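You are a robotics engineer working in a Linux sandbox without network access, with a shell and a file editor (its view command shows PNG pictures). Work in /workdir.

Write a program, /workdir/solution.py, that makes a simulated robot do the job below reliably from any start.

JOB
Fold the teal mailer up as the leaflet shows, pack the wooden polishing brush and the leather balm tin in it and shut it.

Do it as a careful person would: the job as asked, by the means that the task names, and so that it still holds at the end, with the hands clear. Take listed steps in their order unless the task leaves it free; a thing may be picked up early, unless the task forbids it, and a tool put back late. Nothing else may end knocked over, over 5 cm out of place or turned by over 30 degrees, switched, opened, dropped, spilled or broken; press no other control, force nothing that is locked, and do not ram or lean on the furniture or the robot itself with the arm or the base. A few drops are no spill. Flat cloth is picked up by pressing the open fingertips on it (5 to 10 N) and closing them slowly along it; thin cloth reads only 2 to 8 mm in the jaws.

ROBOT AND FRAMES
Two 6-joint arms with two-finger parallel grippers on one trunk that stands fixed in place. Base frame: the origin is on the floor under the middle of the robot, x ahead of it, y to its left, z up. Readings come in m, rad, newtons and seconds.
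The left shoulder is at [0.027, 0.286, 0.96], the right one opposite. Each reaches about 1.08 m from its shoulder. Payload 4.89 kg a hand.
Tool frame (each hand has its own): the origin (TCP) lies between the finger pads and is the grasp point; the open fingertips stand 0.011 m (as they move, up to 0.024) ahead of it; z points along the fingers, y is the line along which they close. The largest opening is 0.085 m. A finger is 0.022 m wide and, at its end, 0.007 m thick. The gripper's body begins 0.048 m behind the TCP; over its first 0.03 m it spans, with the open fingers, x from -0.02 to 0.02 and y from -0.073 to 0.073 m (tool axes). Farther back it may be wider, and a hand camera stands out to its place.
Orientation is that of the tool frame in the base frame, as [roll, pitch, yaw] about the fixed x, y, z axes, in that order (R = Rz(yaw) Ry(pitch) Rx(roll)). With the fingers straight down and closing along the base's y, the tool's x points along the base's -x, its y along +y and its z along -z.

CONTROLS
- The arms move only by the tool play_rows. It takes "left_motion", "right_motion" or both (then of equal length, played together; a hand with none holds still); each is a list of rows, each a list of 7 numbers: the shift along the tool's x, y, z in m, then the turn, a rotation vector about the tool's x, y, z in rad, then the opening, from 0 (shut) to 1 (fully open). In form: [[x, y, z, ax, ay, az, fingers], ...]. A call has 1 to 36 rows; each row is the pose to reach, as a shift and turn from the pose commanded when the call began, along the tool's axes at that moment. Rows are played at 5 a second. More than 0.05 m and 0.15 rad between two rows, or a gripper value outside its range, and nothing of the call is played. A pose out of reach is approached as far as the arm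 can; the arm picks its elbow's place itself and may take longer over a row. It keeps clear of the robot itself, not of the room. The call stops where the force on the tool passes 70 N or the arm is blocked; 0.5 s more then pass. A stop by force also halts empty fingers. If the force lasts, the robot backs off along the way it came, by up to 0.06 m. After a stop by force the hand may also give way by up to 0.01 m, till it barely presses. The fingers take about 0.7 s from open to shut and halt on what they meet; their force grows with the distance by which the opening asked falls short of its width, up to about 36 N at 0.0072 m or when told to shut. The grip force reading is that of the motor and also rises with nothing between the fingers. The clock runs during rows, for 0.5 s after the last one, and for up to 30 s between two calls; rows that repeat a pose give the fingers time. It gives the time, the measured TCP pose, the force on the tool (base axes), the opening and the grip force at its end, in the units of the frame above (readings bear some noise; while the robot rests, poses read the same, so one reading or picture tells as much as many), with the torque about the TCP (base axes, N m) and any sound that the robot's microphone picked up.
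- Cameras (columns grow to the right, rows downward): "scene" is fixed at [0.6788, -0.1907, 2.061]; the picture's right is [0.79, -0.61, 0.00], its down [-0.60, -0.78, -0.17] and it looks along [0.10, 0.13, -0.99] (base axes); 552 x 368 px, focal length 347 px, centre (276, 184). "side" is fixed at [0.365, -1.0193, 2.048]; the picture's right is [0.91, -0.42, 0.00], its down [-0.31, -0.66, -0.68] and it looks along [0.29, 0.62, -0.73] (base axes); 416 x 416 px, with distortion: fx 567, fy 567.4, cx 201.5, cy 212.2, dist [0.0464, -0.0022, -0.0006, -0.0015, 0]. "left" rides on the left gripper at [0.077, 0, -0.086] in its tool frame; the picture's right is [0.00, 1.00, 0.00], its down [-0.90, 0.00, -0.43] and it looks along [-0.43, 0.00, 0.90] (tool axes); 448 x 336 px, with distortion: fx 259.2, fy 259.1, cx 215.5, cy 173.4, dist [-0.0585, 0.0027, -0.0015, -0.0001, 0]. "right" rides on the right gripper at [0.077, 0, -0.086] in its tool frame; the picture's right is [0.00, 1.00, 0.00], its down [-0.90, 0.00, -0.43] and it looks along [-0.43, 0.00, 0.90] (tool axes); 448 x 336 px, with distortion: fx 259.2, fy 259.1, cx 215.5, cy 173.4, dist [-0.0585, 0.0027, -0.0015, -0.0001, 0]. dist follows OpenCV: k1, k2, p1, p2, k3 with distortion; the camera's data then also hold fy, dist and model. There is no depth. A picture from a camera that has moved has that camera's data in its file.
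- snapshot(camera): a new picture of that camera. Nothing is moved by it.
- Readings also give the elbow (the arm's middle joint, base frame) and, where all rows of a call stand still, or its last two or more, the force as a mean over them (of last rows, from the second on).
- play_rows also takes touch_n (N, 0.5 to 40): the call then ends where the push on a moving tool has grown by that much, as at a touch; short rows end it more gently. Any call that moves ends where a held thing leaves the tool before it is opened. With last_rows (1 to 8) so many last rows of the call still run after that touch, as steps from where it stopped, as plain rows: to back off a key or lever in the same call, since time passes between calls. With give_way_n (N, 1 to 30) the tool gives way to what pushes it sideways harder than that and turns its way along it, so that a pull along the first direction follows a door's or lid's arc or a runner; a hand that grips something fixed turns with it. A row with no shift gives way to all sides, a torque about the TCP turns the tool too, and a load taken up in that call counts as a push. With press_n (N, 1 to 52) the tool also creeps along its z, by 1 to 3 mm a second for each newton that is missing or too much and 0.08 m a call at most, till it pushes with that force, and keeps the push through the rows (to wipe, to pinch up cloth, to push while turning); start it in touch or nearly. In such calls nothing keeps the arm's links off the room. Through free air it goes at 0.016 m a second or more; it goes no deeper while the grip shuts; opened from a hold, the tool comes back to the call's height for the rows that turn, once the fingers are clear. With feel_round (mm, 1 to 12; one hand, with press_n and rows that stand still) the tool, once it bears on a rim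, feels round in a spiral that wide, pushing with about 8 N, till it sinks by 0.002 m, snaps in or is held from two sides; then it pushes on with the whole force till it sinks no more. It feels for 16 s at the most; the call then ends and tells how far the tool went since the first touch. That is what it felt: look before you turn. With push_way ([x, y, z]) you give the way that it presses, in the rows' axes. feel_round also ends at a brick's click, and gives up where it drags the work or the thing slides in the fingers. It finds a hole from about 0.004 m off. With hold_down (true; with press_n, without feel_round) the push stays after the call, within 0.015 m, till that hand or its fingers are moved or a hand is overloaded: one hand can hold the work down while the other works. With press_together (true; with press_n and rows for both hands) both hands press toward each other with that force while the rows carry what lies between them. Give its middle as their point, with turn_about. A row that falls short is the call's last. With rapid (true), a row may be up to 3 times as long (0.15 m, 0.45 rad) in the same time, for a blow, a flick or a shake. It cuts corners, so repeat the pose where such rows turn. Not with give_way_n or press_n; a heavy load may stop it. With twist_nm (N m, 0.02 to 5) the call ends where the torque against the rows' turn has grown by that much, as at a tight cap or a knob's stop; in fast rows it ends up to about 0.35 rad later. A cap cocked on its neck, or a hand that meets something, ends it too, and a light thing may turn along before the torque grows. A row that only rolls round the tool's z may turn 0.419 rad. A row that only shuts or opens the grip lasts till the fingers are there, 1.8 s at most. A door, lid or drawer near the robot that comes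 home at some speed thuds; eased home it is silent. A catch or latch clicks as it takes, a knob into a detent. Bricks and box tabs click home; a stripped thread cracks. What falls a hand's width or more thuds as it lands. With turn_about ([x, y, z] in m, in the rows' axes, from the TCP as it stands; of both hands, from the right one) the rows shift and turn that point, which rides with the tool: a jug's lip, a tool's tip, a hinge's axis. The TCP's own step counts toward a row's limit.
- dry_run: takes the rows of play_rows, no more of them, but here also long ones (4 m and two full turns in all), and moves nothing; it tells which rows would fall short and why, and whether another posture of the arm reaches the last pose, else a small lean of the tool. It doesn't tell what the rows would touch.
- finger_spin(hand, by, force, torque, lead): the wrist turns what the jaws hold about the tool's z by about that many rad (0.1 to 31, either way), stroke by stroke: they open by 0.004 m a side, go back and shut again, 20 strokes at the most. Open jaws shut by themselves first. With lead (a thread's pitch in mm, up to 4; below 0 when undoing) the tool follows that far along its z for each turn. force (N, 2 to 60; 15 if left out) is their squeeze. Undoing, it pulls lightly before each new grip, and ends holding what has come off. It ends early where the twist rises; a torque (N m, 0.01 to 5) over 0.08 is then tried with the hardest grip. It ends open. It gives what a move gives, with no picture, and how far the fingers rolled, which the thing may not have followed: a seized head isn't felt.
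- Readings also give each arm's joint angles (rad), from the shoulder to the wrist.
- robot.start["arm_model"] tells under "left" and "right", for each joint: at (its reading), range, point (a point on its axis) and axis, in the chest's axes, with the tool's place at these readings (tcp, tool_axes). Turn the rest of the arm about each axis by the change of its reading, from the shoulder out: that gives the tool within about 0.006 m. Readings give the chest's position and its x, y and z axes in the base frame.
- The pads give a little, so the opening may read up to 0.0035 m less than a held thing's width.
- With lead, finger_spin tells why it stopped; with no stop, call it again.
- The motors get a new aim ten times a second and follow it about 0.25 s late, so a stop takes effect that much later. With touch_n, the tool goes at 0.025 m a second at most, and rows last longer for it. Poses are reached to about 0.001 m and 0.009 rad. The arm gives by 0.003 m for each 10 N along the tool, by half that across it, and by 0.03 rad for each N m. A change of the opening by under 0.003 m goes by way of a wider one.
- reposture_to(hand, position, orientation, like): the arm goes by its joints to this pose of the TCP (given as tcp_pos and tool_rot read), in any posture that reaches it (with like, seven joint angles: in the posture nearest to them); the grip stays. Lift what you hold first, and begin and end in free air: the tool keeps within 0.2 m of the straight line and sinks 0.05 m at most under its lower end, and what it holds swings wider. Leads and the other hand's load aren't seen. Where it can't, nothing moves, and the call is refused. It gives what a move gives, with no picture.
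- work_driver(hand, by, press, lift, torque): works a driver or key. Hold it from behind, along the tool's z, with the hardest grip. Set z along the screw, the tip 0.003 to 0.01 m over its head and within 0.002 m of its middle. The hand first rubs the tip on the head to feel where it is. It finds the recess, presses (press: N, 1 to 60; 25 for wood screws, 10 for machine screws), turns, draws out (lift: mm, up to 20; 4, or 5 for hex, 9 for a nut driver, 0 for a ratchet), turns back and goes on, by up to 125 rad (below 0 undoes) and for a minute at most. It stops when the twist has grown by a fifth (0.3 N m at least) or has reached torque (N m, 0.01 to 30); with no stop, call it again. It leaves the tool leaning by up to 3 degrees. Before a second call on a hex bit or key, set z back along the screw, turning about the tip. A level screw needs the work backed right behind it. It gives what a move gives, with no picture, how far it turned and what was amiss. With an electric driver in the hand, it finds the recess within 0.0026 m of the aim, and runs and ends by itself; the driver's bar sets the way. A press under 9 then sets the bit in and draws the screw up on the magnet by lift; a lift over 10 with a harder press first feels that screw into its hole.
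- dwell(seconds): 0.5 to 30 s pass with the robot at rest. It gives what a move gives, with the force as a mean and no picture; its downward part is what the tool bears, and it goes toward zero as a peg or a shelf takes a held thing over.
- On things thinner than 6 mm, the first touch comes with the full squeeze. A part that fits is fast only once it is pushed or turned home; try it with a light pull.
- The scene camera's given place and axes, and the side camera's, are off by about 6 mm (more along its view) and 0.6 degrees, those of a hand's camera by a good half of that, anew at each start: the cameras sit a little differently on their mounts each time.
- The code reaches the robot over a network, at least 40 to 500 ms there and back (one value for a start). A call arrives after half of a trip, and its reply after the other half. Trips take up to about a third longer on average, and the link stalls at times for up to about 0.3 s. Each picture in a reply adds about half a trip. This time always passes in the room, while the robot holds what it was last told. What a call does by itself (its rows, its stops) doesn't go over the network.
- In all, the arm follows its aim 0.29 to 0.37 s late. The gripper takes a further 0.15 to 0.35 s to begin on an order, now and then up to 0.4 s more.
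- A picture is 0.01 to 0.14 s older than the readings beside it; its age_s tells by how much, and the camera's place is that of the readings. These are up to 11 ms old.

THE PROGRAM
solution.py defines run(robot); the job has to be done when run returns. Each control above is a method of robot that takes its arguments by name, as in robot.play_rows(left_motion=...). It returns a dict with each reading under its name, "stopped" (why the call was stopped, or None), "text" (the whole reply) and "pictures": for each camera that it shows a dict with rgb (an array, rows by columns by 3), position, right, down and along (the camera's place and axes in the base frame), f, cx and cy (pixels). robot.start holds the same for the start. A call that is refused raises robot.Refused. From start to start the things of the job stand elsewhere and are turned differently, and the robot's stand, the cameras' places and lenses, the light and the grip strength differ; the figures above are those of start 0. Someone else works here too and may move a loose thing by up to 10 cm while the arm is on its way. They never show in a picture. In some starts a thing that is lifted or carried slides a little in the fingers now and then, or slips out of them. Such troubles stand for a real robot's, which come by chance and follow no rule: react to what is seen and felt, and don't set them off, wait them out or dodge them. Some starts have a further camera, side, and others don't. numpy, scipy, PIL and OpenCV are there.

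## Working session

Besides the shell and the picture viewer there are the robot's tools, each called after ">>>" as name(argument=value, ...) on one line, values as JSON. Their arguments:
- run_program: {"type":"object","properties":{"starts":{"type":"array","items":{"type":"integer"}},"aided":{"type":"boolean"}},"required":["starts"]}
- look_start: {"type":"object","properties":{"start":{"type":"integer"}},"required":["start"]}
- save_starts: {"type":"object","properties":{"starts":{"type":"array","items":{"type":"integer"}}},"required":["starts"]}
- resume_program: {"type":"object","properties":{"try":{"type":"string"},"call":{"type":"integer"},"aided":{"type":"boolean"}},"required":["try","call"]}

Start 0 reads:
t: 0.0
left_tcp_pos: [0.5362, 0.1631, 1.1038]
left_tool_rot: [3.142, 0.0, 3.141]
left_contact_force: [-0.7, 0.1, -0.1]
left_wrist_torque: [0.02, -0.02, 0.04]
left_width: 0.0852
left_grasp_force: 0.0
left_joint angles: [0.244, 0.08, 0.0, 1.588, 1.669, 1.571, 0.244]
left_elbow: [0.0899, 0.4049, 1.3829]
right_tcp_pos: [0.3757, -0.6287, 1.0692]
right_tool_rot: [-3.142, 0.0, -3.141]
right_contact_force: [0.9, -0.1, 0.6]
right_wrist_torque: [-0.02, -0.01, 0.0]
right_width: 0.085
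right_grasp_force: 0.1
right_joint angles: [-0.946, -0.323, 0.0, 2.026, 1.703, 1.571, -0.946]
right_elbow: [-0.0148, -0.3064, 1.3603]
chest position: [0.0001, 0.0, 0.96]
chest axes: [[1.0, 0.0, 0.0], [0.0, 1.0, 0.0], [0.0, 0.0, 1.0]]
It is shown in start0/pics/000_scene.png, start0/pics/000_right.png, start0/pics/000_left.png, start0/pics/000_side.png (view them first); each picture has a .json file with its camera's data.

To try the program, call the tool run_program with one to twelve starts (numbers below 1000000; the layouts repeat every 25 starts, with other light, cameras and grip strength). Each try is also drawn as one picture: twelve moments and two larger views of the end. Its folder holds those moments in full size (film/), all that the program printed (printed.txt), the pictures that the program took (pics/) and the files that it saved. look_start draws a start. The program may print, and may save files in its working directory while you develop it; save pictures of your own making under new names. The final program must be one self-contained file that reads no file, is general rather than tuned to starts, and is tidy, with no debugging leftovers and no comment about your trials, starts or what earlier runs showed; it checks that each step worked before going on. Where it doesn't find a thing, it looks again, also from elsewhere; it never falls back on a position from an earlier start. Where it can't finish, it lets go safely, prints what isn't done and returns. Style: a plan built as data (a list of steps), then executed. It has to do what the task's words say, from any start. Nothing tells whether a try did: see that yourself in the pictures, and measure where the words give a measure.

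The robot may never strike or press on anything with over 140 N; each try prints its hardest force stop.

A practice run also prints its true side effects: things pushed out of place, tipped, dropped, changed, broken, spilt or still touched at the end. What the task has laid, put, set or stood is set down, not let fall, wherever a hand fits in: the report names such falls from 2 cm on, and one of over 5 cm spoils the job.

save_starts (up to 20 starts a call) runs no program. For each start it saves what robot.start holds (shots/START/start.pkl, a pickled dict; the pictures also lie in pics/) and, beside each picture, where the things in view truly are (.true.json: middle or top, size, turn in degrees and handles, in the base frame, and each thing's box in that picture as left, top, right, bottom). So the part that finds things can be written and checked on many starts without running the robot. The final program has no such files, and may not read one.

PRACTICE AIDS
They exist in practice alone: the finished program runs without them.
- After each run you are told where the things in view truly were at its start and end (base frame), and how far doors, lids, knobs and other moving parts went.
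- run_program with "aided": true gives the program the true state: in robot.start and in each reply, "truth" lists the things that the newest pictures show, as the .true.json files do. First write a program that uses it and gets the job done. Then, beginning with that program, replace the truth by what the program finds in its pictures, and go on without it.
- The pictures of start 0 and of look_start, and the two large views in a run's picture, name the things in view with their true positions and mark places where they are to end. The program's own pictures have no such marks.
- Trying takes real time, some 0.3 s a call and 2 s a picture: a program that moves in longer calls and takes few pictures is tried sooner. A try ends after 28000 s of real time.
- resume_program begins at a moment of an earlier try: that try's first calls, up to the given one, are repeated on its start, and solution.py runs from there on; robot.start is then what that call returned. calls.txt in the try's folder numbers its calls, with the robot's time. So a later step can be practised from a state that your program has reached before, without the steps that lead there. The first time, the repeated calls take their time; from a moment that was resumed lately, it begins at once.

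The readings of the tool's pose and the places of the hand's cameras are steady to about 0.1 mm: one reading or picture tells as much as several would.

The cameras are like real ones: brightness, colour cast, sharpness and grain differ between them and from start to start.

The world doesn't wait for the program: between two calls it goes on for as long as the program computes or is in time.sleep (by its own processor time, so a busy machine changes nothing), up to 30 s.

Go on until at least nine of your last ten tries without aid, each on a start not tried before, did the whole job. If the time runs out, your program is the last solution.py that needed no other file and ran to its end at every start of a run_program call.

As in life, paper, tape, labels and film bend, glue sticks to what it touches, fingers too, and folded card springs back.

```bash
cd /workdir; ls -laR . | head -50; cat start0/pics/*.json; nproc; free -g
```

```text
.:
total 16
drwxr-xr-x  4 agent agent 4096 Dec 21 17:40 .
drwxr-xr-x 22 root  root  4096 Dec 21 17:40 ..
drwxr-xr-x  2 agent agent 4096 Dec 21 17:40 pics
drwxr-xr-x  3 agent agent 4096 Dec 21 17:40 start0

./pics:
total 8
drwxr-xr-x 2 agent agent 4096 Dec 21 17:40 .
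drwxr-xr-x 4 agent agent 4096 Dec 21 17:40 ..

./start0:
total 12
drwxr-xr-x 3 agent agent 4096 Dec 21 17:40 .
drwxr-xr-x 4 agent agent 4096 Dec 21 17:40 ..
drwxr-xr-x 2 agent agent 4096 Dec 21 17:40 pics

./start0/pics:
total 1012
drwxr-xr-x 2 agent agent   4096 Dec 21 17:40 .
drwxr-xr-x 3 agent agent   4096 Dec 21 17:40 ..
-rw-r--r-- 1 agent agent    275 Jan  1  1970 000_left.json
-rw-r--r-- 1 agent agent 207393 Jan  1  1970 000_left.png
-rw-r--r-- 1 agent agent    274 Jan  1  1970 000_right.json
-rw-r--r-- 1 agent agent 182166 Jan  1  1970 000_right.png
-rw-r--r-- 1 agent agent    198 Jan  1  1970 000_scene.json
-rw-r--r-- 1 agent agent 344089 Jan  1  1970 000_scene.png
-rw-r--r-- 1 agent agent    276 Jan  1  1970 000_side.json
-rw-r--r-- 1 agent agent 268144 Jan  1  1970 000_side.png
{"position": [0.4593, 0.1629, 1.19], "right": [-0.0009, 1.0, -0.0013], "down": [0.9029, 0.0014, 0.4298], "along": [0.4298, -0.0008, -0.9029], "f": 259.2, "cx": 215.5, "cy": 173.4, "fy": 259.1, "dist": [-0.0585, 0.0027, -0.0015, -0.0001, 0], "model": "radial", "age_s": 0.049}{"position": [0.299, -0.6279, 1.1557], "right": [-0.0012, 1.0, -0.0005], "down": [0.903, 0.0013, 0.4296], "along": [0.4296, 0.0001, -0.903], "f": 259.2, "cx": 215.5, "cy": 173.4, "fy": 259.1, "dist": [-0.0585, 0.0027, -0.0015, -0.0001, 0], "model": "radial", "age_s": 0.045}{"position": [0.6788, -0.1907, 2.061], "right": [0.7934, -0.6087, 0.0], "down": [-0.6003, -0.7825, -0.1653], "along": [0.1006, 0.1312, -0.9862], "f": 346.9, "cx": 276.0, "cy": 184.0, "age_s": 0.119}{"position": [0.365, -1.0193, 2.048], "right": [0.908, -0.4189, 0.0], "down": [-0.3058, -0.6628, -0.6835], "along": [0.2863, 0.6207, -0.7299], "f": 567.0, "cx": 201.5, "cy": 212.2, "fy": 567.4, "dist": [0.0464, -0.0022, -0.0006, -0.0015, 0], "model": "radial",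 "age_s": 0.121}2
               total        used        free      shared  buff/cache   available
Mem:               3           0           3           0           0           3
Swap:              0           0           0
```

View /workdir/start0/pics/000_scene.png

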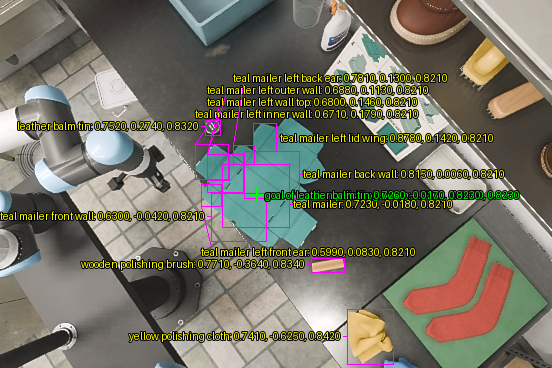

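View /workdir/start0/pics/000_side.png

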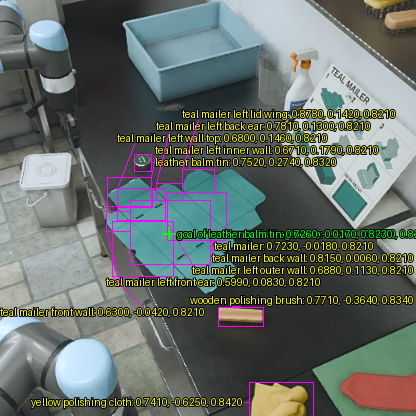

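View /workdir/start0/pics/000_left.png

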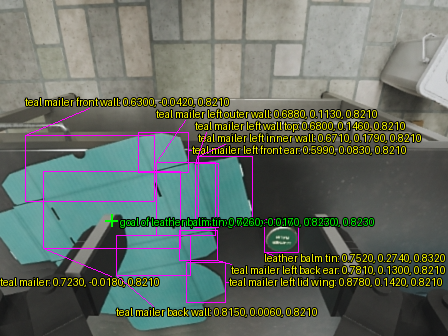

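View /workdir/start0/pics/000_right.png

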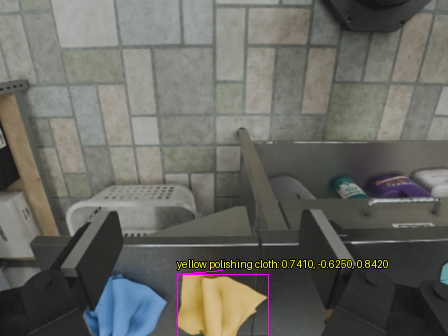

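>>> save_starts(starts=[0,1,2,3,4,5,6,7,8,9,10,11])

```text
shots/0: start.pkl, pics/000_scene.true.json, pics/000_right.true.json, pics/000_left.true.json, pics/000_side.true.json
shots/1: start.pkl, pics/000_scene.true.json, pics/000_right.true.json, pics/000_left.true.json, pics/000_side.true.json
shots/2: start.pkl, pics/000_scene.true.json, pics/000_right.true.json, pics/000_left.true.json, pics/000_side.true.json
shots/3: start.pkl, pics/000_scene.true.json, pics/000_right.true.json, pics/000_left.true.json, pics/000_side.true.json
shots/4: start.pkl, pics/000_scene.true.json, pics/000_right.true.json, pics/000_left.true.json, pics/000_side.true.json
shots/5: start.pkl, pics/000_scene.true.json, pics/000_right.true.json, pics/000_left.true.json, pics/000_side.true.json
shots/6: start.pkl, pics/000_scene.true.json, pics/000_right.true.json, pics/000_left.true.json, pics/000_side.true.json
shots/7: start.pkl, pics/000_scene.true.json, pics/000_right.true.json, pics/000_left.true.json, pics/000_side.true.json
shots/8: start.pkl, pics/000_scene.true.json, pics/000_right.true.json, pics/000_left.true.json, pics/000_side.true.json
shots/9: start.pkl, pics/000_scene.true.json, pics/000_right.true.json, pics/000_left.true.json, pics/000_side.true.json
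shots/10: start.pkl, pics/000_scene.true.json, pics/000_right.true.json, pics/000_left.true.json, pics/000_side.true.json
shots/11: start.pkl, pics/000_scene.true.json, pics/000_right.true.json, pics/000_left.true.json, pics/000_side.true.json
```

```bash
cd /workdir; ls -R shots/0; cat shots/0/pics/000_scene.true.json; echo; python3 -c "
import pickle
d=pickle.load(open('shots/0/start.pkl','rb'))
for k,v in d.items():
    if k=='pictures':
        for c,p in v.items(): print(c,{a:(b.shape if a=='rgb' else b) for a,b in p.items()})
    else: print(k,v)
"; python3 --version; pip list 2>/dev/null
```

```text
shots/0:
pics
start.pkl

shots/0/pics:
000_left.json
000_left.png
000_left.true.json
000_right.json
000_right.png
000_right.true.json
000_scene.json
000_scene.png
000_scene.true.json
000_side.json
000_side.png
000_side.true.json
{"time_s": 0.0, "things": [{"name": "teal mailer", "centre": [0.723, -0.018, 0.821], "size": [0.206, 0.128, 0.003], "yaw": -75.0, "tilt": 0, "foot_top_z": [0.82, 0.823], "box": [222, 164, 289, 227]}, {"name": "wooden polishing brush", "centre": [0.771, -0.364, 0.834], "size": [0.032, 0.11, 0.029], "yaw": -119.0, "tilt": 0, "foot_top_z": [0.82, 0.849], "box": [311, 258, 344, 272]}, {"name": "teal mailer inside", "top": [0.726, -0.017, 0.823], "size": [0.162, 0.101], "yaw": -75.0}, {"name": "leather balm tin", "centre": [0.752, 0.274, 0.832], "size": [0.054, 0.054, 0.024], "yaw": -93.0, "tilt": 0, "foot_top_z": [0.82, 0.843], "box": [205, 120, 220, 135]}, {"name": "teal mailer left front ear", "centre": [0.599, 0.083, 0.821], "handles": [[0.597, 0.106, 0.821]], "moves": "turns", "axis": [0.97, 0.25, 0.0], "pivot": [0.604, 0.054, 0.821], "now": -0.0, "shut_open": [90.0, 0.0], "box": [201, 184, 221, 206]}, {"name": "teal mailer left inner wall",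 "centre": [0.671, 0.179, 0.821], "handles": [[0.665, 0.202, 0.821]], "moves": "turns", "axis": [0.97, 0.25, 0.0], "pivot": [0.679, 0.149, 0.821], "now": 0.0, "shut_open": [90.0, 0.0], "box": [195, 144, 228, 179]}, {"name": "teal mailer left wall top", "centre": [0.68, 0.146, 0.821], "moves": "turns", "axis": [0.97, 0.25, 0.0], "pivot": [0.681, 0.143, 0.821], "now": 0.0, "shut_open": [90.0, 0.0], "box": [207, 154, 229, 180]}, {"name": "teal mailer left outer wall", "centre": [0.688, 0.113, 0.821], "moves": "turns", "axis": [0.97, 0.25, 0.0], "pivot": [0.696, 0.082, 0.821], "now": 0.0, "shut_open": [90.0, 0.0], "box": [207, 154, 243, 192]}, {"name": "teal mailer front wall", "centre": [0.63, -0.042, 0.821], "moves": "turns", "axis": [-0.25, 0.97, 0.0], "pivot": [0.661, -0.034, 0.821], "now": 0.0, "shut_open": [90.0, 0.0], "box": [211, 193, 266, 241]}, {"name": "teal mailer left back ear", "centre": [0.781, 0.13, 0.821], "handles": [[0.771, 0.152, 0.821]], "moves": "turns", "axis": [0.97, 0.25, 0.0], "pivot": [0.79, 0.103, 0.821], "now": 0.0, "shut_open": [90.0, 0.0], "box": [233, 145, 254, 164]}, {"name": "teal mailer back wall", "centre": [0.815, 0.006, 0.821], "moves": "turns", "axis": [0.25, -0.97, 0.0], "pivot": [0.784, -0.002, 0.821], "now": -0.0, "shut_open": [90.0, 0.0], "box": [244, 151, 299, 198]}, {"name": "yellow polishing cloth", "centre": [0.741, -0.625, 0.842], "corners": [[0.726, -0.528, 0.821], [0.66, -0.684, 0.823], [0.773, -0.693, 0.849], [0.791, -0.587, 0.833]], "top_z": 0.889, "box": [347, 309, 393, 364]}, {"name": "teal mailer left lid wing", "centre": [0.878, 0.142, 0.821], "handles": [[0.885, 0.167, 0.821]], "moves": "turns", "axis": [0.97, 0.25, 0.0], "pivot": [0.881, 0.118, 0.821], "now": 0.0, "shut_open": [90.0, 0.0], "box": [253, 123, 276, 151]}]}
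stopped None
text t: 0.0
left_tcp_pos: [0.5362, 0.1631, 1.1038]
left_tool_rot: [3.142, 0.0, 3.141]
left_contact_force: [-0.7, 0.1, -0.1]
left_wrist_torque: [0.02, -0.02, 0.04]
left_width: 0.0852
left_grasp_force: 0.0
left_joint angles: [0.244, 0.08, 0.0, 1.588, 1.669, 1.571, 0.244]
left_elbow: [0.0899, 0.4049, 1.3829]
right_tcp_pos: [0.3757, -0.6287, 1.0692]
right_tool_rot: [-3.142, 0.0, -3.141]
right_contact_force: [0.9, -0.1, 0.6]
right_wrist_torque: [-0.02, -0.01, 0.0]
right_width: 0.085
right_grasp_force: 0.1
right_joint angles: [-0.946, -0.323, 0.0, 2.026, 1.703, 1.571, -0.946]
right_elbow: [-0.0148, -0.3064, 1.3603]
chest position: [0.0001, 0.0, 0.96]
chest axes: [[1.0, 0.0, 0.0], [0.0, 1.0, 0.0], [0.0, 0.0, 1.0]]
t 0.0
left_tcp_pos [0.5362, 0.1631, 1.1038]
left_tool_rot [3.142, 0.0, 3.141]
left_contact_force [-0.7, 0.1, -0.1]
left_wrist_torque [0.02, -0.02, 0.04]
left_width 0.0852
left_grasp_force 0.0
left_joint angles [0.244, 0.08, 0.0, 1.588, 1.669, 1.571, 0.244]
left_elbow [0.0899, 0.4049, 1.3829]
right_tcp_pos [0.3757, -0.6287, 1.0692]
right_tool_rot [-3.142, 0.0, -3.141]
right_contact_force [0.9, -0.1, 0.6]
right_wrist_torque [-0.02, -0.01, 0.0]
right_width 0.085
right_grasp_force 0.1
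right_joint angles [-0.946, -0.323, 0.0, 2.026, 1.703, 1.571, -0.946]
right_elbow [-0.0148, -0.3064, 1.3603]
chest position [0.0001, 0.0, 0.96]
chest axes [[1.0, 0.0, 0.0], [0.0, 1.0, 0.0], [0.0, 0.0, 1.0]]
scene {'position': array([ 0.6788, -0.1907,  2.061 ]), 'right': array([ 0.7934, -0.6087,  0.    ]), 'down': array([-0.6003, -0.7825, -0.1653]), 'along': array([ 0.1006,  0.1312, -0.9862]), 'f': 346.9, 'cx': 276.0, 'cy': 184.0, 'age_s': 0.119, 'rgb': (368, 552, 3)}
right {'position': array([ 0.299 , -0.6279,  1.1557]), 'right': array([-1.2e-03,  1.0e+00, -5.0e-04]), 'down': array([0.903 , 0.0013, 0.4296]), 'along': array([ 4.296e-01,  1.000e-04, -9.030e-01]), 'f': 259.2, 'cx': 215.5, 'cy': 173.4, 'fy': 259.1, 'dist': array([-0.0585,  0.0027, -0.0015, -0.0001,  0.    ]), 'model': 'radial', 'age_s': 0.045, 'rgb': (336, 448, 3)}
left {'position': array([0.4593, 0.1629, 1.19  ]), 'right': array([-9.0e-04,  1.0e+00, -1.3e-03]), 'down': array([0.9029, 0.0014, 0.4298]), 'along': array([ 4.298e-01, -8.000e-04, -9.029e-01]), 'f': 259.2, 'cx': 215.5, 'cy': 173.4, 'fy': 259.1, 'dist': array([-0.0585,  0.0027, -0.0015, -0.0001,  0.    ]), 'model': 'radial', 'age_s': 0.049, 'rgb': (336, 448, 3)}
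side {'position': array([ 0.365 , -1.0193,  2.048 ]), 'right': array([ 0.908 , -0.4189,  0.    ]), 'down': array([-0.3058, -0.6628, -0.6835]), 'along': array([ 0.2863,  0.6207, -0.7299]), 'f': 567.0, 'cx': 201.5, 'cy': 212.2, 'fy': 567.4, 'dist': array([ 0.0464, -0.0022, -0.0006, -0.0015,  0.    ]), 'model': 'radial', 'age_s': 0.121, 'rgb': (416, 416, 3)}
arm_model {'left': {'at': [0.24382, 0.07976, 0.0, 1.5879, 1.66784, 1.57062, 0.24417], 'range': [[-2.96706, 2.96706], [-1.65806, 1.95477], [0.0, 0.0], [0.03491, 2.86234], [-1.15192, 4.76475], [-2.96706, 2.96706], [-3.05433, 3.05433]], 'point': [[0.06, 0.42, 0.0], [0.0267, 0.2861, 0.0], [0.0267, 0.2861, 0.0], [0.0912, 0.405, 0.4236], [0.4698, 0.3108, 0.3857], [0.4391, 0.1876, 0.3857], [0.5362, 0.1634, 0.2858]], 'axis': [[0.0, 0.0, -1.0], [0.2415, 0.9704, 0.0], [0.0, 0.0, 0.0], [0.2415, 0.9704, 0.0], [-0.2415, -0.9704, 0.0], [0.9704, -0.2415, 0.0003], [-0.0002, 0.0003, 1.0]], 'slides': [False, False, False, False, False, False, False], 'tcp': [0.5362, 0.1633, 0.1437], 'tool_axes': [[-1.0, -0.0002, -0.0002], [-0.0002, 1.0, -0.0003], [0.0002, -0.0003, -1.0]]}, 'right': {'at': [-0.94579, -0.32219, 0.0, 2.02598, 1.70379, 1.5708, -0.94579], 'range': [[-2.96706, 2.96706], [-1.65806, 1.95477], [0.0, 0.0], [0.03491, 2.86234], [-1.15192, 4.76475], [-2.96706, 2.96706], [-3.05433, 3.05433]], 'point': [[0.06, -0.42, 0.0], [0.1719, -0.3393, 0.0], [0.1719, -0.3393, 0.0], [-0.0131, -0.3068, 0.4031], [0.2143, -0.6219, 0.3512], [0.3173, -0.5476, 0.3512], [0.3758, -0.6287, 0.2512]], 'axis': [[0.0, 0.0, 1.0], [0.811, 0.585, 0.0], [0.0, 0.0, 0.0], [0.811, 0.585, 0.0], [-0.811, -0.585, 0.0], [-0.585, 0.811, 0.0], [0.0, 0.0, -1.0]], 'slides': [False, False, False, False, False, False, False], 'tcp': [0.3758, -0.6287, 0.1091], 'tool_axes': [[-1.0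, 0.0, 0.0], [0.0, 1.0, 0.0], [0.0, 0.0, -1.0]]}}
Python 3.13.15
```

```bash
cd /workdir; mkdir -p v; cat > tools.py <<'E'
import cv2, numpy as np, glob, sys
def montage(files, cols, out, scale=1.0, labels=None):
    ims=[cv2.imread(f) if isinstance(f,str) else f for f in files]
    ims=[cv2.resize(i,None,fx=scale,fy=scale,interpolation=cv2.INTER_CUBIC if scale>1 else cv2.INTER_AREA) for i in ims]
    h=max(i.shape[0] for i in ims); w=max(i.shape[1] for i in ims)
    rows=(len(ims)+cols-1)//cols
    M=np.zeros((rows*h,cols*w,3),np.uint8)
    for k,i in enumerate(ims):
        r,c=divmod(k,cols); M[r*h:r*h+i.shape[0],c*w:c*w+i.shape[1]]=i
        if labels: cv2.putText(M,str(labels[k]),(c*w+3,r*h+14),0,0.5,(0,255,255),1)
    cv2.imwrite(out,M)
E
python3 -c "
from tools import *
montage([f'shots/{i}/pics/000_scene.png' for i in range(12)],3,'v/m.png',1.0,list(range(12)))
montage([f'shots/0/pics/000_side.png'],1,'v/s.png',3)
montage([f'shots/0/pics/000_left.png'],1,'v/l.png',3)
"; python3 -c "import mujoco" ; python3 -c "import matplotlib; print('mpl')"
```

```text
Traceback (most recent call last):
  File "<string>", line 1, in <module>
    import matplotlib; print('mpl')
    ^^^^^^^^^^^^^^^^^
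ModuleNotFoundError: No module named 'matplotlib'
```

View /workdir/v/m.png

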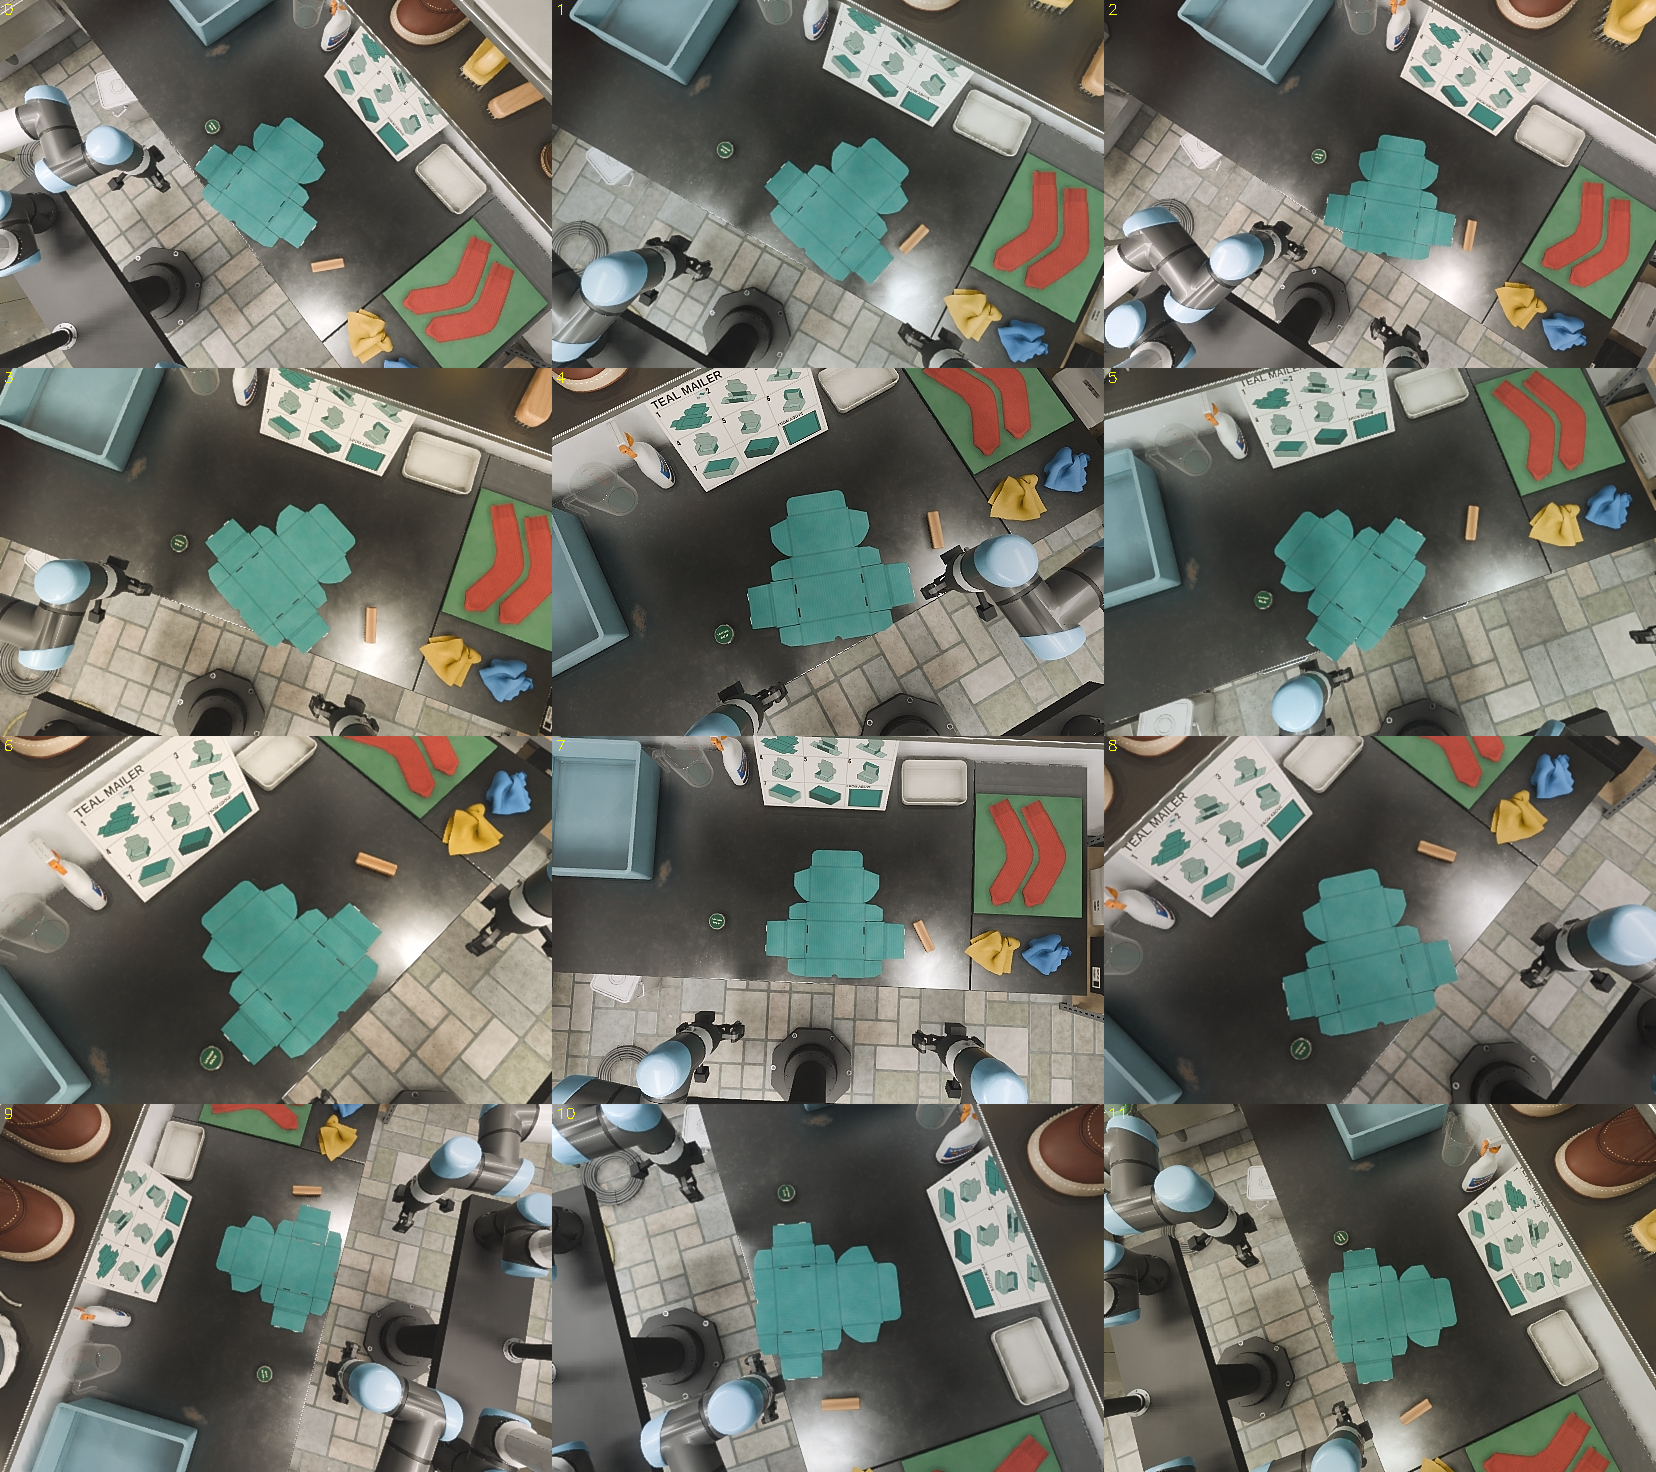

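View /workdir/v/s.png

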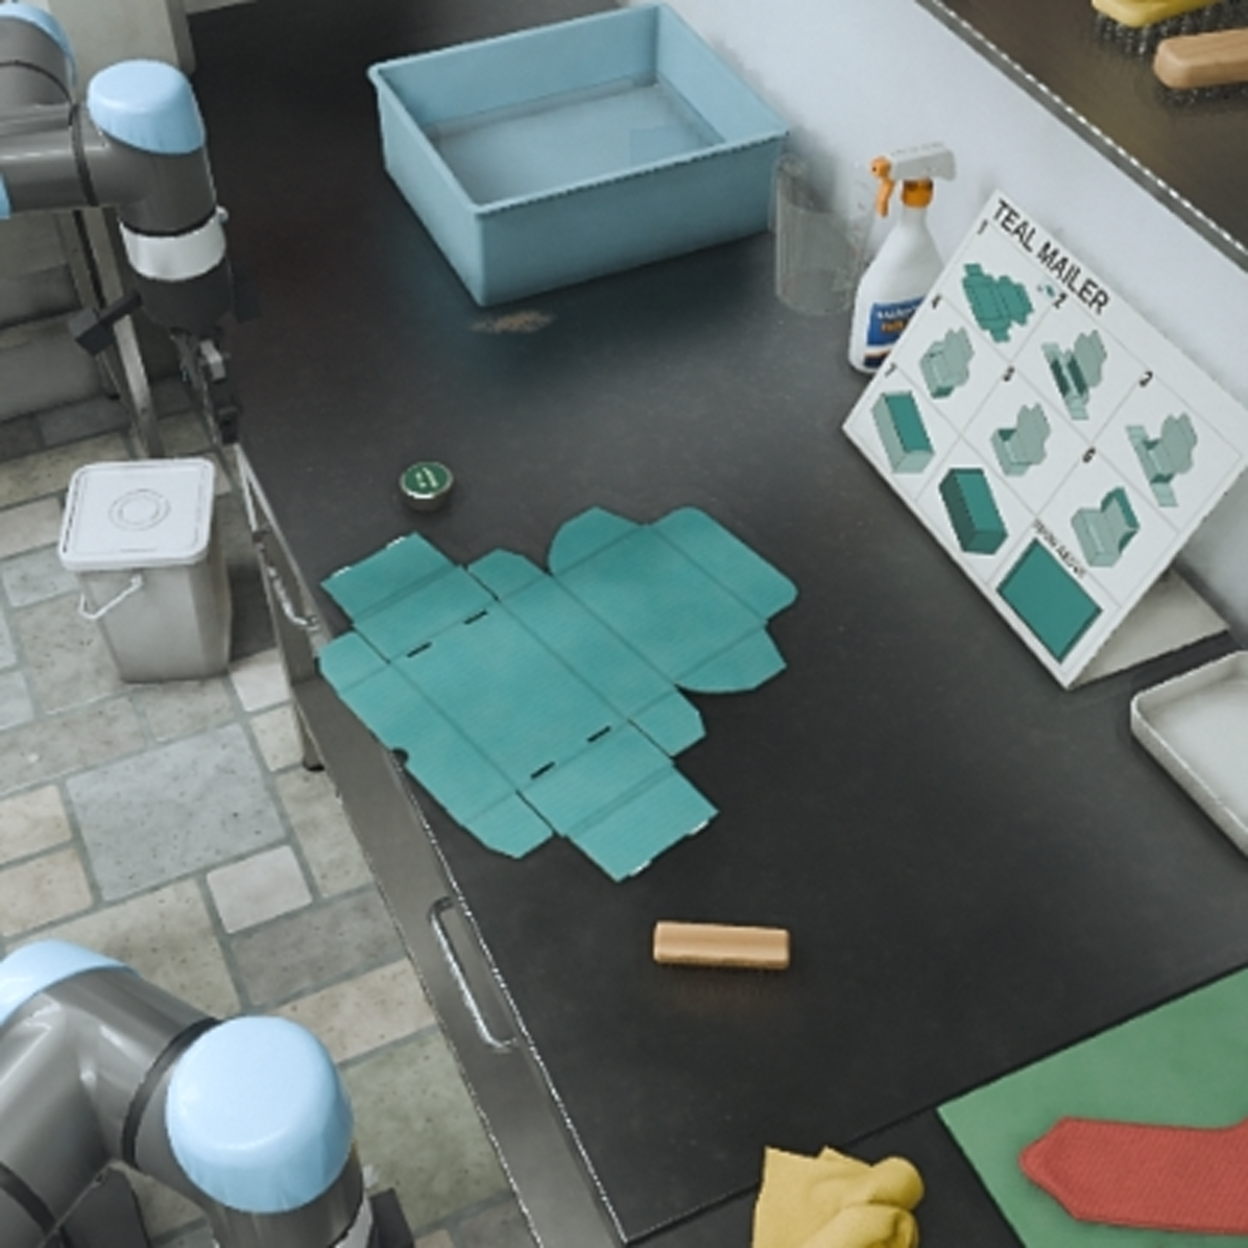

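View /workdir/v/l.png

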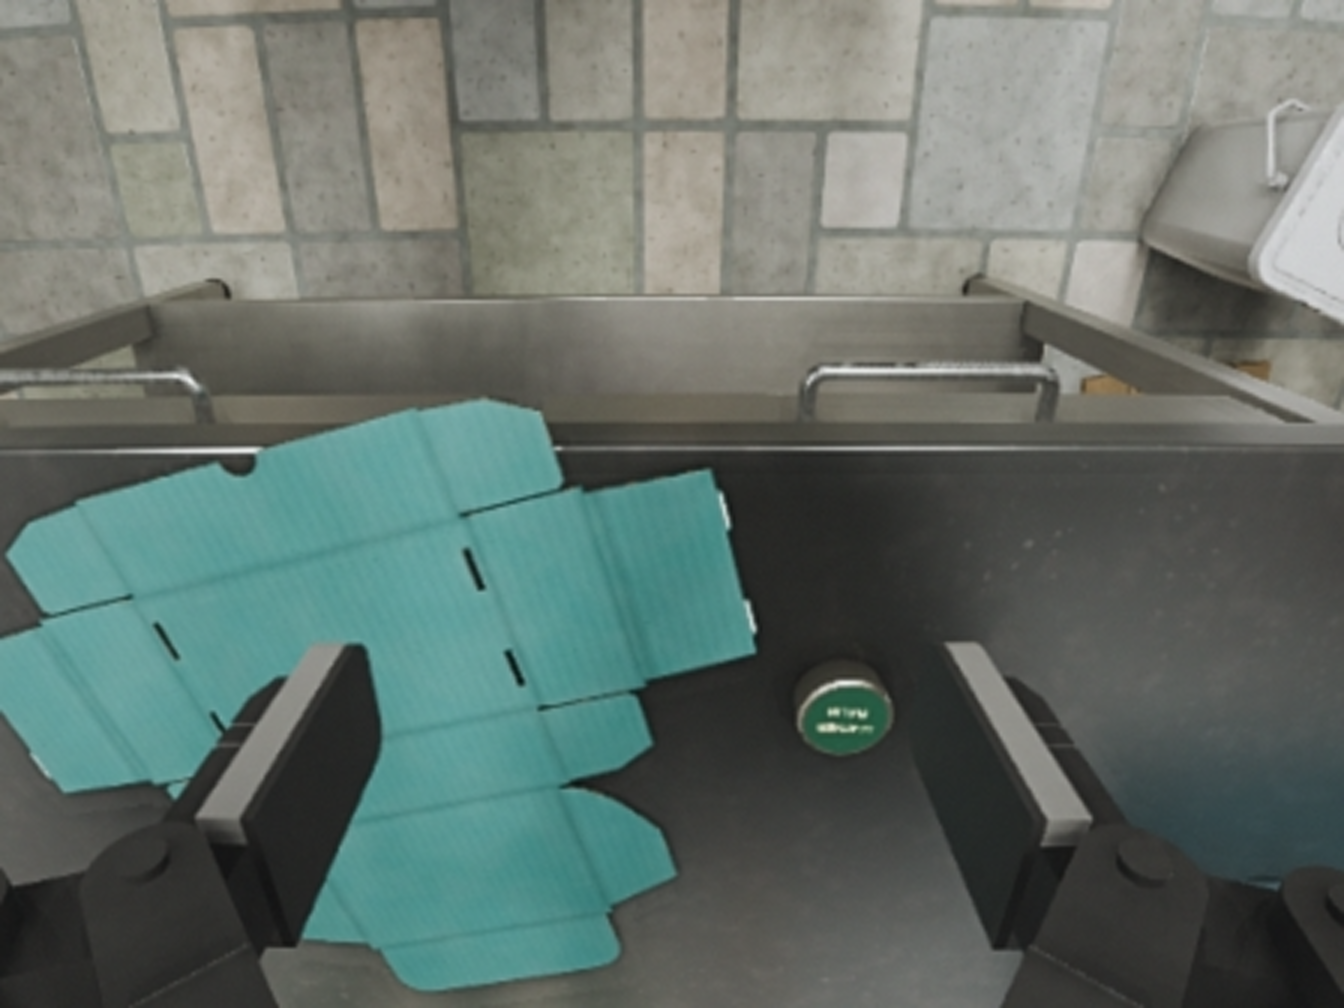

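>>> save_starts(starts=[12,13,14,15,16,17,18,19,20,21,22,23,24])

```text
shots/12: start.pkl, pics/000_scene.true.json, pics/000_right.true.json, pics/000_left.true.json, pics/000_side.true.json
shots/13: start.pkl, pics/000_scene.true.json, pics/000_right.true.json, pics/000_left.true.json, pics/000_side.true.json
shots/14: start.pkl, pics/000_scene.true.json, pics/000_right.true.json, pics/000_left.true.json, pics/000_side.true.json
shots/15: start.pkl, pics/000_scene.true.json, pics/000_right.true.json, pics/000_left.true.json, pics/000_side.true.json
shots/16: start.pkl, pics/000_scene.true.json, pics/000_right.true.json, pics/000_left.true.json, pics/000_side.true.json
shots/17: start.pkl, pics/000_scene.true.json, pics/000_right.true.json, pics/000_left.true.json, pics/000_side.true.json
shots/18: start.pkl, pics/000_scene.true.json, pics/000_right.true.json, pics/000_left.true.json, pics/000_side.true.json
shots/19: start.pkl, pics/000_scene.true.json, pics/000_right.true.json, pics/000_left.true.json, pics/000_side.true.json
shots/20: start.pkl, pics/000_scene.true.json, pics/000_right.true.json, pics/000_left.true.json, pics/000_side.true.json
shots/21: start.pkl, pics/000_scene.true.json, pics/000_right.true.json, pics/000_left.true.json, pics/000_side.true.json
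shots/22: start.pkl, pics/000_scene.true.json, pics/000_right.true.json, pics/000_left.true.json, pics/000_side.true.json
shots/23: start.pkl, pics/000_scene.true.json, pics/000_right.true.json, pics/000_left.true.json, pics/000_side.true.json
shots/24: start.pkl, pics/000_scene.true.json, pics/000_right.true.json, pics/000_left.true.json, pics/000_side.true.json
```

```bash
cd /workdir; python3 -c "import mujoco; print(mujoco.__version__)"; python3 -c "
import json,glob,pickle
import numpy as np
for i in range(25):
    T={}
    for f in glob.glob(f'shots/{i}/pics/*.true.json'):
        for t in json.load(open(f))['things']: T[t['name']]=t
    d=pickle.load(open(f'shots/{i}/start.pkl','rb'))
    s=f'{i} '
    for n in ['teal mailer','wooden polishing brush','leather balm tin']:
        t=T.get(n)
        s+=str((t['centre'],t['size'],t['yaw']) if t else None)
    print(s, list(d['pictures'].keys()), d['chest position'], d['left_tcp_pos'], d['right_tcp_pos'], sorted(set(n for n in T if not n.startswith('teal'))-{'wooden polishing brush','leather balm tin'}))
"
```

```text
3.10.0
0 ([0.723, -0.018, 0.821], [0.206, 0.128, 0.003], -75.0)([0.771, -0.364, 0.834], [0.032, 0.11, 0.029], -119.0)([0.752, 0.274, 0.832], [0.054, 0.054, 0.024], -93.0) ['scene', 'right', 'left', 'side'] [0.0001, 0.0, 0.96] [0.5362, 0.1631, 1.1038] [0.3757, -0.6287, 1.0692] ['yellow polishing cloth']
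1 ([0.76, -0.09, 0.821], [0.206, 0.128, 0.003], -103.0)([0.844, -0.354, 0.834], [0.032, 0.11, 0.029], -106.0)([0.8, 0.32, 0.832], [0.054, 0.054, 0.024], -95.0) ['scene', 'right', 'left', 'side'] [0.0002, -0.0, 0.9599] [0.5361, 0.1637, 1.1129] [0.6416, -0.4034, 1.1299] ['yellow polishing cloth']
2 ([0.729, -0.076, 0.821], [0.206, 0.128, 0.003], -67.0)([0.838, -0.345, 0.834], [0.032, 0.11, 0.029], -69.0)([0.783, 0.265, 0.832], [0.054, 0.054, 0.024], -68.0) ['scene', 'right', 'left', 'side'] [-0.0001, -0.0002, 0.96] [0.5411, 0.1472, 1.0859] [0.513, -0.2255, 1.1361] []
3 ([0.746, -0.016, 0.821], [0.206, 0.128, 0.003], -118.0)([0.742, -0.357, 0.834], [0.032, 0.11, 0.029], -74.0)([0.774, 0.289, 0.832], [0.054, 0.054, 0.024], -94.0) ['scene', 'right', 'left', 'side'] [0.0001, -0.0, 0.9601] [0.642, 0.3061, 1.0538] [0.5476, -0.2725, 1.097] ['brush drawer']
4 ([0.751, 0.0, 0.821], [0.206, 0.128, 0.003], -109.0)([0.768, -0.357, 0.834], [0.032, 0.11, 0.029], -111.0)([0.798, 0.313, 0.832], [0.054, 0.054, 0.024], -97.0) ['scene', 'right', 'left', 'side'] [0.0001, -0.0001, 0.96] [0.6237, 0.2434, 1.1252] [0.6437, -0.2301, 1.087] []
5 ([0.735, 0.01, 0.821], [0.206, 0.128, 0.003], -54.0)([0.822, -0.365, 0.834], [0.032, 0.11, 0.029], -117.0)([0.796, 0.32, 0.832], [0.054, 0.054, 0.024], -118.0) ['scene', 'right', 'left', 'side'] [-0.0001, 0.0001, 0.9602] [0.5335, 0.172, 1.1114] [0.3932, -0.6155, 1.0583] ['blue polishing cloth', 'yellow polishing cloth']
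6 ([0.759, 0.015, 0.821], [0.206, 0.128, 0.003], -89.0)([0.847, -0.346, 0.834], [0.032, 0.11, 0.029], -66.0)([0.776, 0.309, 0.832], [0.054, 0.054, 0.024], -77.0) ['scene', 'right', 'left', 'side'] [0.0, -0.0001, 0.9601] [0.5712, 0.2469, 1.1194] [0.5573, -0.255, 1.1011] []
7 ([0.747, -0.087, 0.821], [0.206, 0.128, 0.003], -89.0)([0.773, -0.383, 0.834], [0.032, 0.11, 0.029], -62.0)([0.792, 0.314, 0.832], [0.054, 0.054, 0.024], -100.0) ['scene', 'right', 'left', 'side'] [-0.0, 0.0, 0.96] [0.5226, 0.2029, 1.1013] [0.5288, -0.3374, 1.1335] []
8 ([0.751, 0.015, 0.821], [0.206, 0.128, 0.003], -126.0)([0.845, -0.383, 0.834], [0.032, 0.11, 0.029], -69.0)([0.767, 0.271, 0.832], [0.054, 0.054, 0.024], -85.0) ['scene', 'right', 'left', 'side'] [0.0, -0.0, 0.9601] [0.499, 0.2554, 1.0967] [0.5119, -0.2285, 1.1426] []
9 ([0.73, -0.089, 0.821], [0.206, 0.128, 0.003], -89.0)([0.785, -0.373, 0.834], [0.032, 0.11, 0.029], -78.0)([0.757, 0.315, 0.832], [0.054, 0.054, 0.024], -65.0) ['scene', 'right', 'left', 'side'] [-0.0, -0.0001, 0.9601] [0.5666, 0.2165, 1.0963] [0.5001, -0.253, 1.0768] []
10 ([0.715, -0.022, 0.821], [0.206, 0.128, 0.003], -103.0)([0.746, -0.352, 0.834], [0.032, 0.11, 0.029], -105.0)([0.782, 0.301, 0.832], [0.054, 0.054, 0.024], -92.0) ['scene', 'right', 'left', 'side'] [-0.0001, 0.0001, 0.96] [0.5807, 0.2899, 1.0952] [0.604, -0.22, 1.0608] []
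11 ([0.743, -0.029, 0.821], [0.206, 0.128, 0.003], -105.0)([0.761, -0.392, 0.834], [0.032, 0.11, 0.029], -81.0)([0.762, 0.261, 0.832], [0.054, 0.054, 0.024], -78.0) ['scene', 'right', 'left', 'side'] [-0.0002, -0.0, 0.96] [0.5206, 0.2078, 1.1423] [0.5886, -0.3196, 1.0795] ['yellow polishing cloth']
12 ([0.763, -0.035, 0.821], [0.206, 0.128, 0.003], -58.0)([0.749, -0.339, 0.834], [0.032, 0.11, 0.029], -98.0)([0.803, 0.273, 0.832], [0.054, 0.054, 0.024], -79.0) ['scene', 'right', 'left', 'side'] [0.0, -0.0, 0.9601] [0.6302, 0.1827, 1.0941] [0.5154, -0.2204, 1.1018] []
13 ([0.714, -0.06, 0.821], [0.206, 0.128, 0.003], -98.0)([0.765, -0.376, 0.834], [0.032, 0.11, 0.029], -109.0)([0.768, 0.291, 0.832], [0.054, 0.054, 0.024], -84.0) ['scene', 'right', 'left', 'side'] [0.0001, 0.0, 0.9599] [0.59, 0.2058, 1.0545] [0.6092, -0.3192, 1.109] []
14 ([0.735, -0.012, 0.821], [0.206, 0.128, 0.003], -62.0)([0.828, -0.391, 0.834], [0.032, 0.11, 0.029], -126.0)([0.774, 0.295, 0.832], [0.054, 0.054, 0.024], -51.0) ['scene', 'right', 'left', 'side'] [-0.0001, -0.0, 0.9599] [0.5561, 0.2501, 1.1248] [0.6014, -0.3171, 1.0842] ['yellow polishing cloth']
15 ([0.743, -0.028, 0.821], [0.206, 0.128, 0.003], -75.0)([0.852, -0.338, 0.834], [0.032, 0.11, 0.029], -90.0)([0.787, 0.31, 0.832], [0.054, 0.054, 0.024], -107.0) ['scene', 'right', 'left', 'side'] [-0.0001, 0.0001, 0.9597] [0.5399, 0.1513, 1.1443] [0.4895, -0.2728, 1.1158] []
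16 ([0.755, 0.004, 0.821], [0.206, 0.128, 0.003], -123.0)([0.743, -0.344, 0.834], [0.032, 0.11, 0.029], -104.0)([0.783, 0.281, 0.832], [0.054, 0.054, 0.024], -93.0) ['scene', 'right', 'left', 'side'] [0.0001, 0.0, 0.9598] [0.5925, 0.2332, 1.0685] [0.5134, -0.2247, 1.1597] ['brush drawer']
17 ([0.736, -0.068, 0.821], [0.206, 0.128, 0.003], -108.0)([0.841, -0.388, 0.834], [0.032, 0.11, 0.029], -76.0)([0.758, 0.287, 0.832], [0.054, 0.054, 0.024], -113.0) ['scene', 'right', 'left', 'side'] [-0.0001, 0.0002, 0.9601] [0.6011, 0.1875, 1.1148] [0.6057, -0.29, 1.1516] []
18 ([0.763, -0.023, 0.821], [0.206, 0.128, 0.003], -115.0)([0.785, -0.373, 0.834], [0.032, 0.11, 0.029], -60.0)([0.782, 0.277, 0.832], [0.054, 0.054, 0.024], -126.0) ['scene', 'right', 'left', 'side'] [0.0001, -0.0001, 0.9599] [0.5125, 0.227, 1.1194] [0.3922, -0.6277, 1.0693] ['blue polishing cloth', 'yellow polishing cloth']
19 ([0.736, -0.041, 0.821], [0.206, 0.128, 0.003], -124.0)([0.818, -0.357, 0.834], [0.032, 0.11, 0.029], -95.0)([0.754, 0.262, 0.832], [0.054, 0.054, 0.024], -65.0) ['scene', 'right', 'left', 'side'] [0.0001, -0.0, 0.96] [0.5292, 0.1851, 1.1301] [0.5074, -0.2381, 1.152] []
20 ([0.708, -0.025, 0.821], [0.206, 0.128, 0.003], -96.0)([0.809, -0.349, 0.834], [0.032, 0.11, 0.029], -66.0)([0.761, 0.29, 0.832], [0.054, 0.054, 0.024], -116.0) ['scene', 'right', 'left', 'side'] [-0.0, 0.0002, 0.9601] [0.5691, 0.2511, 1.0929] [0.3957, -0.6253, 1.1043] ['yellow polishing cloth']
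21 ([0.736, -0.09, 0.821], [0.206, 0.128, 0.003], -80.0)([0.766, -0.374, 0.834], [0.032, 0.11, 0.029], -77.0)([0.784, 0.266, 0.832], [0.054, 0.054, 0.024], -101.0) ['scene', 'right', 'left', 'side'] [0.0, -0.0, 0.9598] [0.6279, 0.1852, 1.0564] [0.5236, -0.3515, 1.1062] []
22 ([0.758, -0.075, 0.821], [0.206, 0.128, 0.003], -113.0)([0.837, -0.382, 0.834], [0.032, 0.11, 0.029], -87.0)([0.785, 0.274, 0.832], [0.054, 0.054, 0.024], -92.0) ['scene', 'right', 'left', 'side'] [-0.0001, -0.0001, 0.9601] [0.562, 0.2268, 1.1437] [0.6371, -0.3564, 1.1179] ['yellow polishing cloth']
23 ([0.689, -0.041, 0.821], [0.206, 0.128, 0.003], -88.0)([0.834, -0.378, 0.834], [0.032, 0.11, 0.029], -97.0)([0.765, 0.296, 0.832], [0.054, 0.054, 0.024], -82.0) ['scene', 'right', 'left', 'side'] [0.0002, 0.0001, 0.9602] [0.5708, 0.1724, 1.0546] [0.4999, -0.253, 1.1124] []
24 ([0.751, 0.011, 0.821], [0.206, 0.128, 0.003], -65.0)([0.831, -0.369, 0.834], [0.032, 0.11, 0.029], -54.0)([0.779, 0.269, 0.832], [0.054, 0.054, 0.024], -75.0) ['scene', 'right', 'left', 'side'] [0.0001, 0.0001, 0.9601] [0.5058, 0.2417, 1.1475] [0.5288, -0.1857, 1.1575] []
```

```bash
cd /workdir; cat > lib0.py <<'E'
import numpy as np, cv2, json
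from scipy.spatial.transform import Rotation as Rot, Slerp
def rpy(r): return Rot.from_euler('xyz', r).as_matrix()
def frame(z, y=None, x=None):
    z=np.array(z,float); z/=np.linalg.norm(z)
    if y is not None:
        y=np.array(y,float); y-=z*(y@z); y/=np.linalg.norm(y); x=np.cross(y,z)
    else:
        x=np.array(x,float); x-=z*(x@z); x/=np.linalg.norm(x); y=np.cross(z,x)
    return np.stack([x,y,z],1)
class Bot:
    def __init__(s, robot):
        s.r=robot; s.last=robot.start
        s.cmd={}; s.grip={}
        for h in ('left','right'):
            s.sync(h); s.grip[h]=min(1,s.last[h+'_width']/0.085)
    def pose(s,h): return np.array(s.last[h+'_tcp_pos']), rpy(s.last[h+'_tool_rot'])
    def sync(s,h): s.cmd[h]=s.pose(h)
    def go(s, step=0.045, rstep=0.13, opts={}, **goals):
        # goals: hand=(p,R,grip)
        n=1
        for h,(p,R,g) in goals.items():
            p0,R0=s.cmd[h]
            n=max(n,int(np.ceil(np.linalg.norm(np.array(p)-p0)/step)),int(np.ceil(Rot.from_matrix(R0.T@R).magnitude()/rstep)))
        paths={}
        for h,(p,R,g) in goals.items():
            p0,R0=s.cmd[h]; rv=Rot.from_matrix(R0.T@R).as_rotvec()
            paths[h]=[(p0+(np.array(p)-p0)*k/n, R0@Rot.from_rotvec(rv*k/n).as_matrix(), s.grip[h] if g is None else g) for k in range(1,n+1)]
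        return s.play(paths,opts)
    def play(s,paths,opts={}):
        n=len(next(iter(paths.values())))
        for a in range(0,n,36):
            kw={}
            for h,P in paths.items():
                p0,R0=s.cmd[h]
                kw[h+'_motion']=[[*map(float,R0.T@(p-p0)),*map(float,Rot.from_matrix(R0.T@R).as_rotvec()),float(g)] for p,R,g in P[a:a+36]]
            s.last=s.r.play_rows(**kw,**opts)
            for h,P in paths.items():
                p,R,g=P[a:a+36][-1]; s.cmd[h]=(np.array(p),R); s.grip[h]=g
            if s.last['stopped']:
                print('STOP',s.last['stopped'])
                for h in paths: s.sync(h)
                break
        return s.last
E
cat > exp1.py <<'E'
def run(robot):
    b=Bot(robot)
    print(robot.start.get('truth'))
    R=frame([0,0,-1],y=[0,1,0])
    r=b.go(left=([0.70,0.0,1.15],R,1)); print(r['text']); print(r.keys()); print(r.get('truth'))
    r=robot.snapshot(camera='left'); print(r['text'])
    R=frame([np.sin(0.45),0,-np.cos(0.45)],y=[0,1,0])
    r=b.go(left=([0.95,0.0,1.12],R,1)); print(r['text'])
    r=robot.snapshot(camera='left')
    r=b.go(left=([1.05,0.0,1.10],R,1)); print(r['text'])
    r=robot.snapshot(camera='left')
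    r=robot.snapshot(camera='side')
E
cat lib0.py exp1.py > solution.py
python3 - <<'E'
import json,numpy as np
def ray(c,u,v):
    d=np.array(c['along'])+np.array(c['right'])*(u-c['cx'])/c['f']+np.array(c['down'])*(v-c['cy'])/c['f']
    return np.array(c['position']),d
def hit(c,u,v,z):
    p,d=ray(c,u,v); return p+d*(z-p[2])/d[2]
c=json.load(open('/workdir/shots/0/pics/000_side.json'))
print(hit(c,843/3,430/3,.82),hit(c,1068/3,686/3,.82), hit(c,1225/3,632/3,.82))
print('edge',hit(c,625/3,1240/3,.82),hit(c,240/3,450/3,.82),hit(c,940/3,1105/3,.82))
E
```

```text
[1.22068104 0.20031735 0.82      ] [ 1.22461966 -0.22115093  0.82      ] [ 1.40797059 -0.22708736  0.82      ]
edge [ 0.60339365 -0.53871985  0.82      ] [0.59989522 0.44918048 0.82      ] [ 0.87484283 -0.54372434  0.82      ]
```

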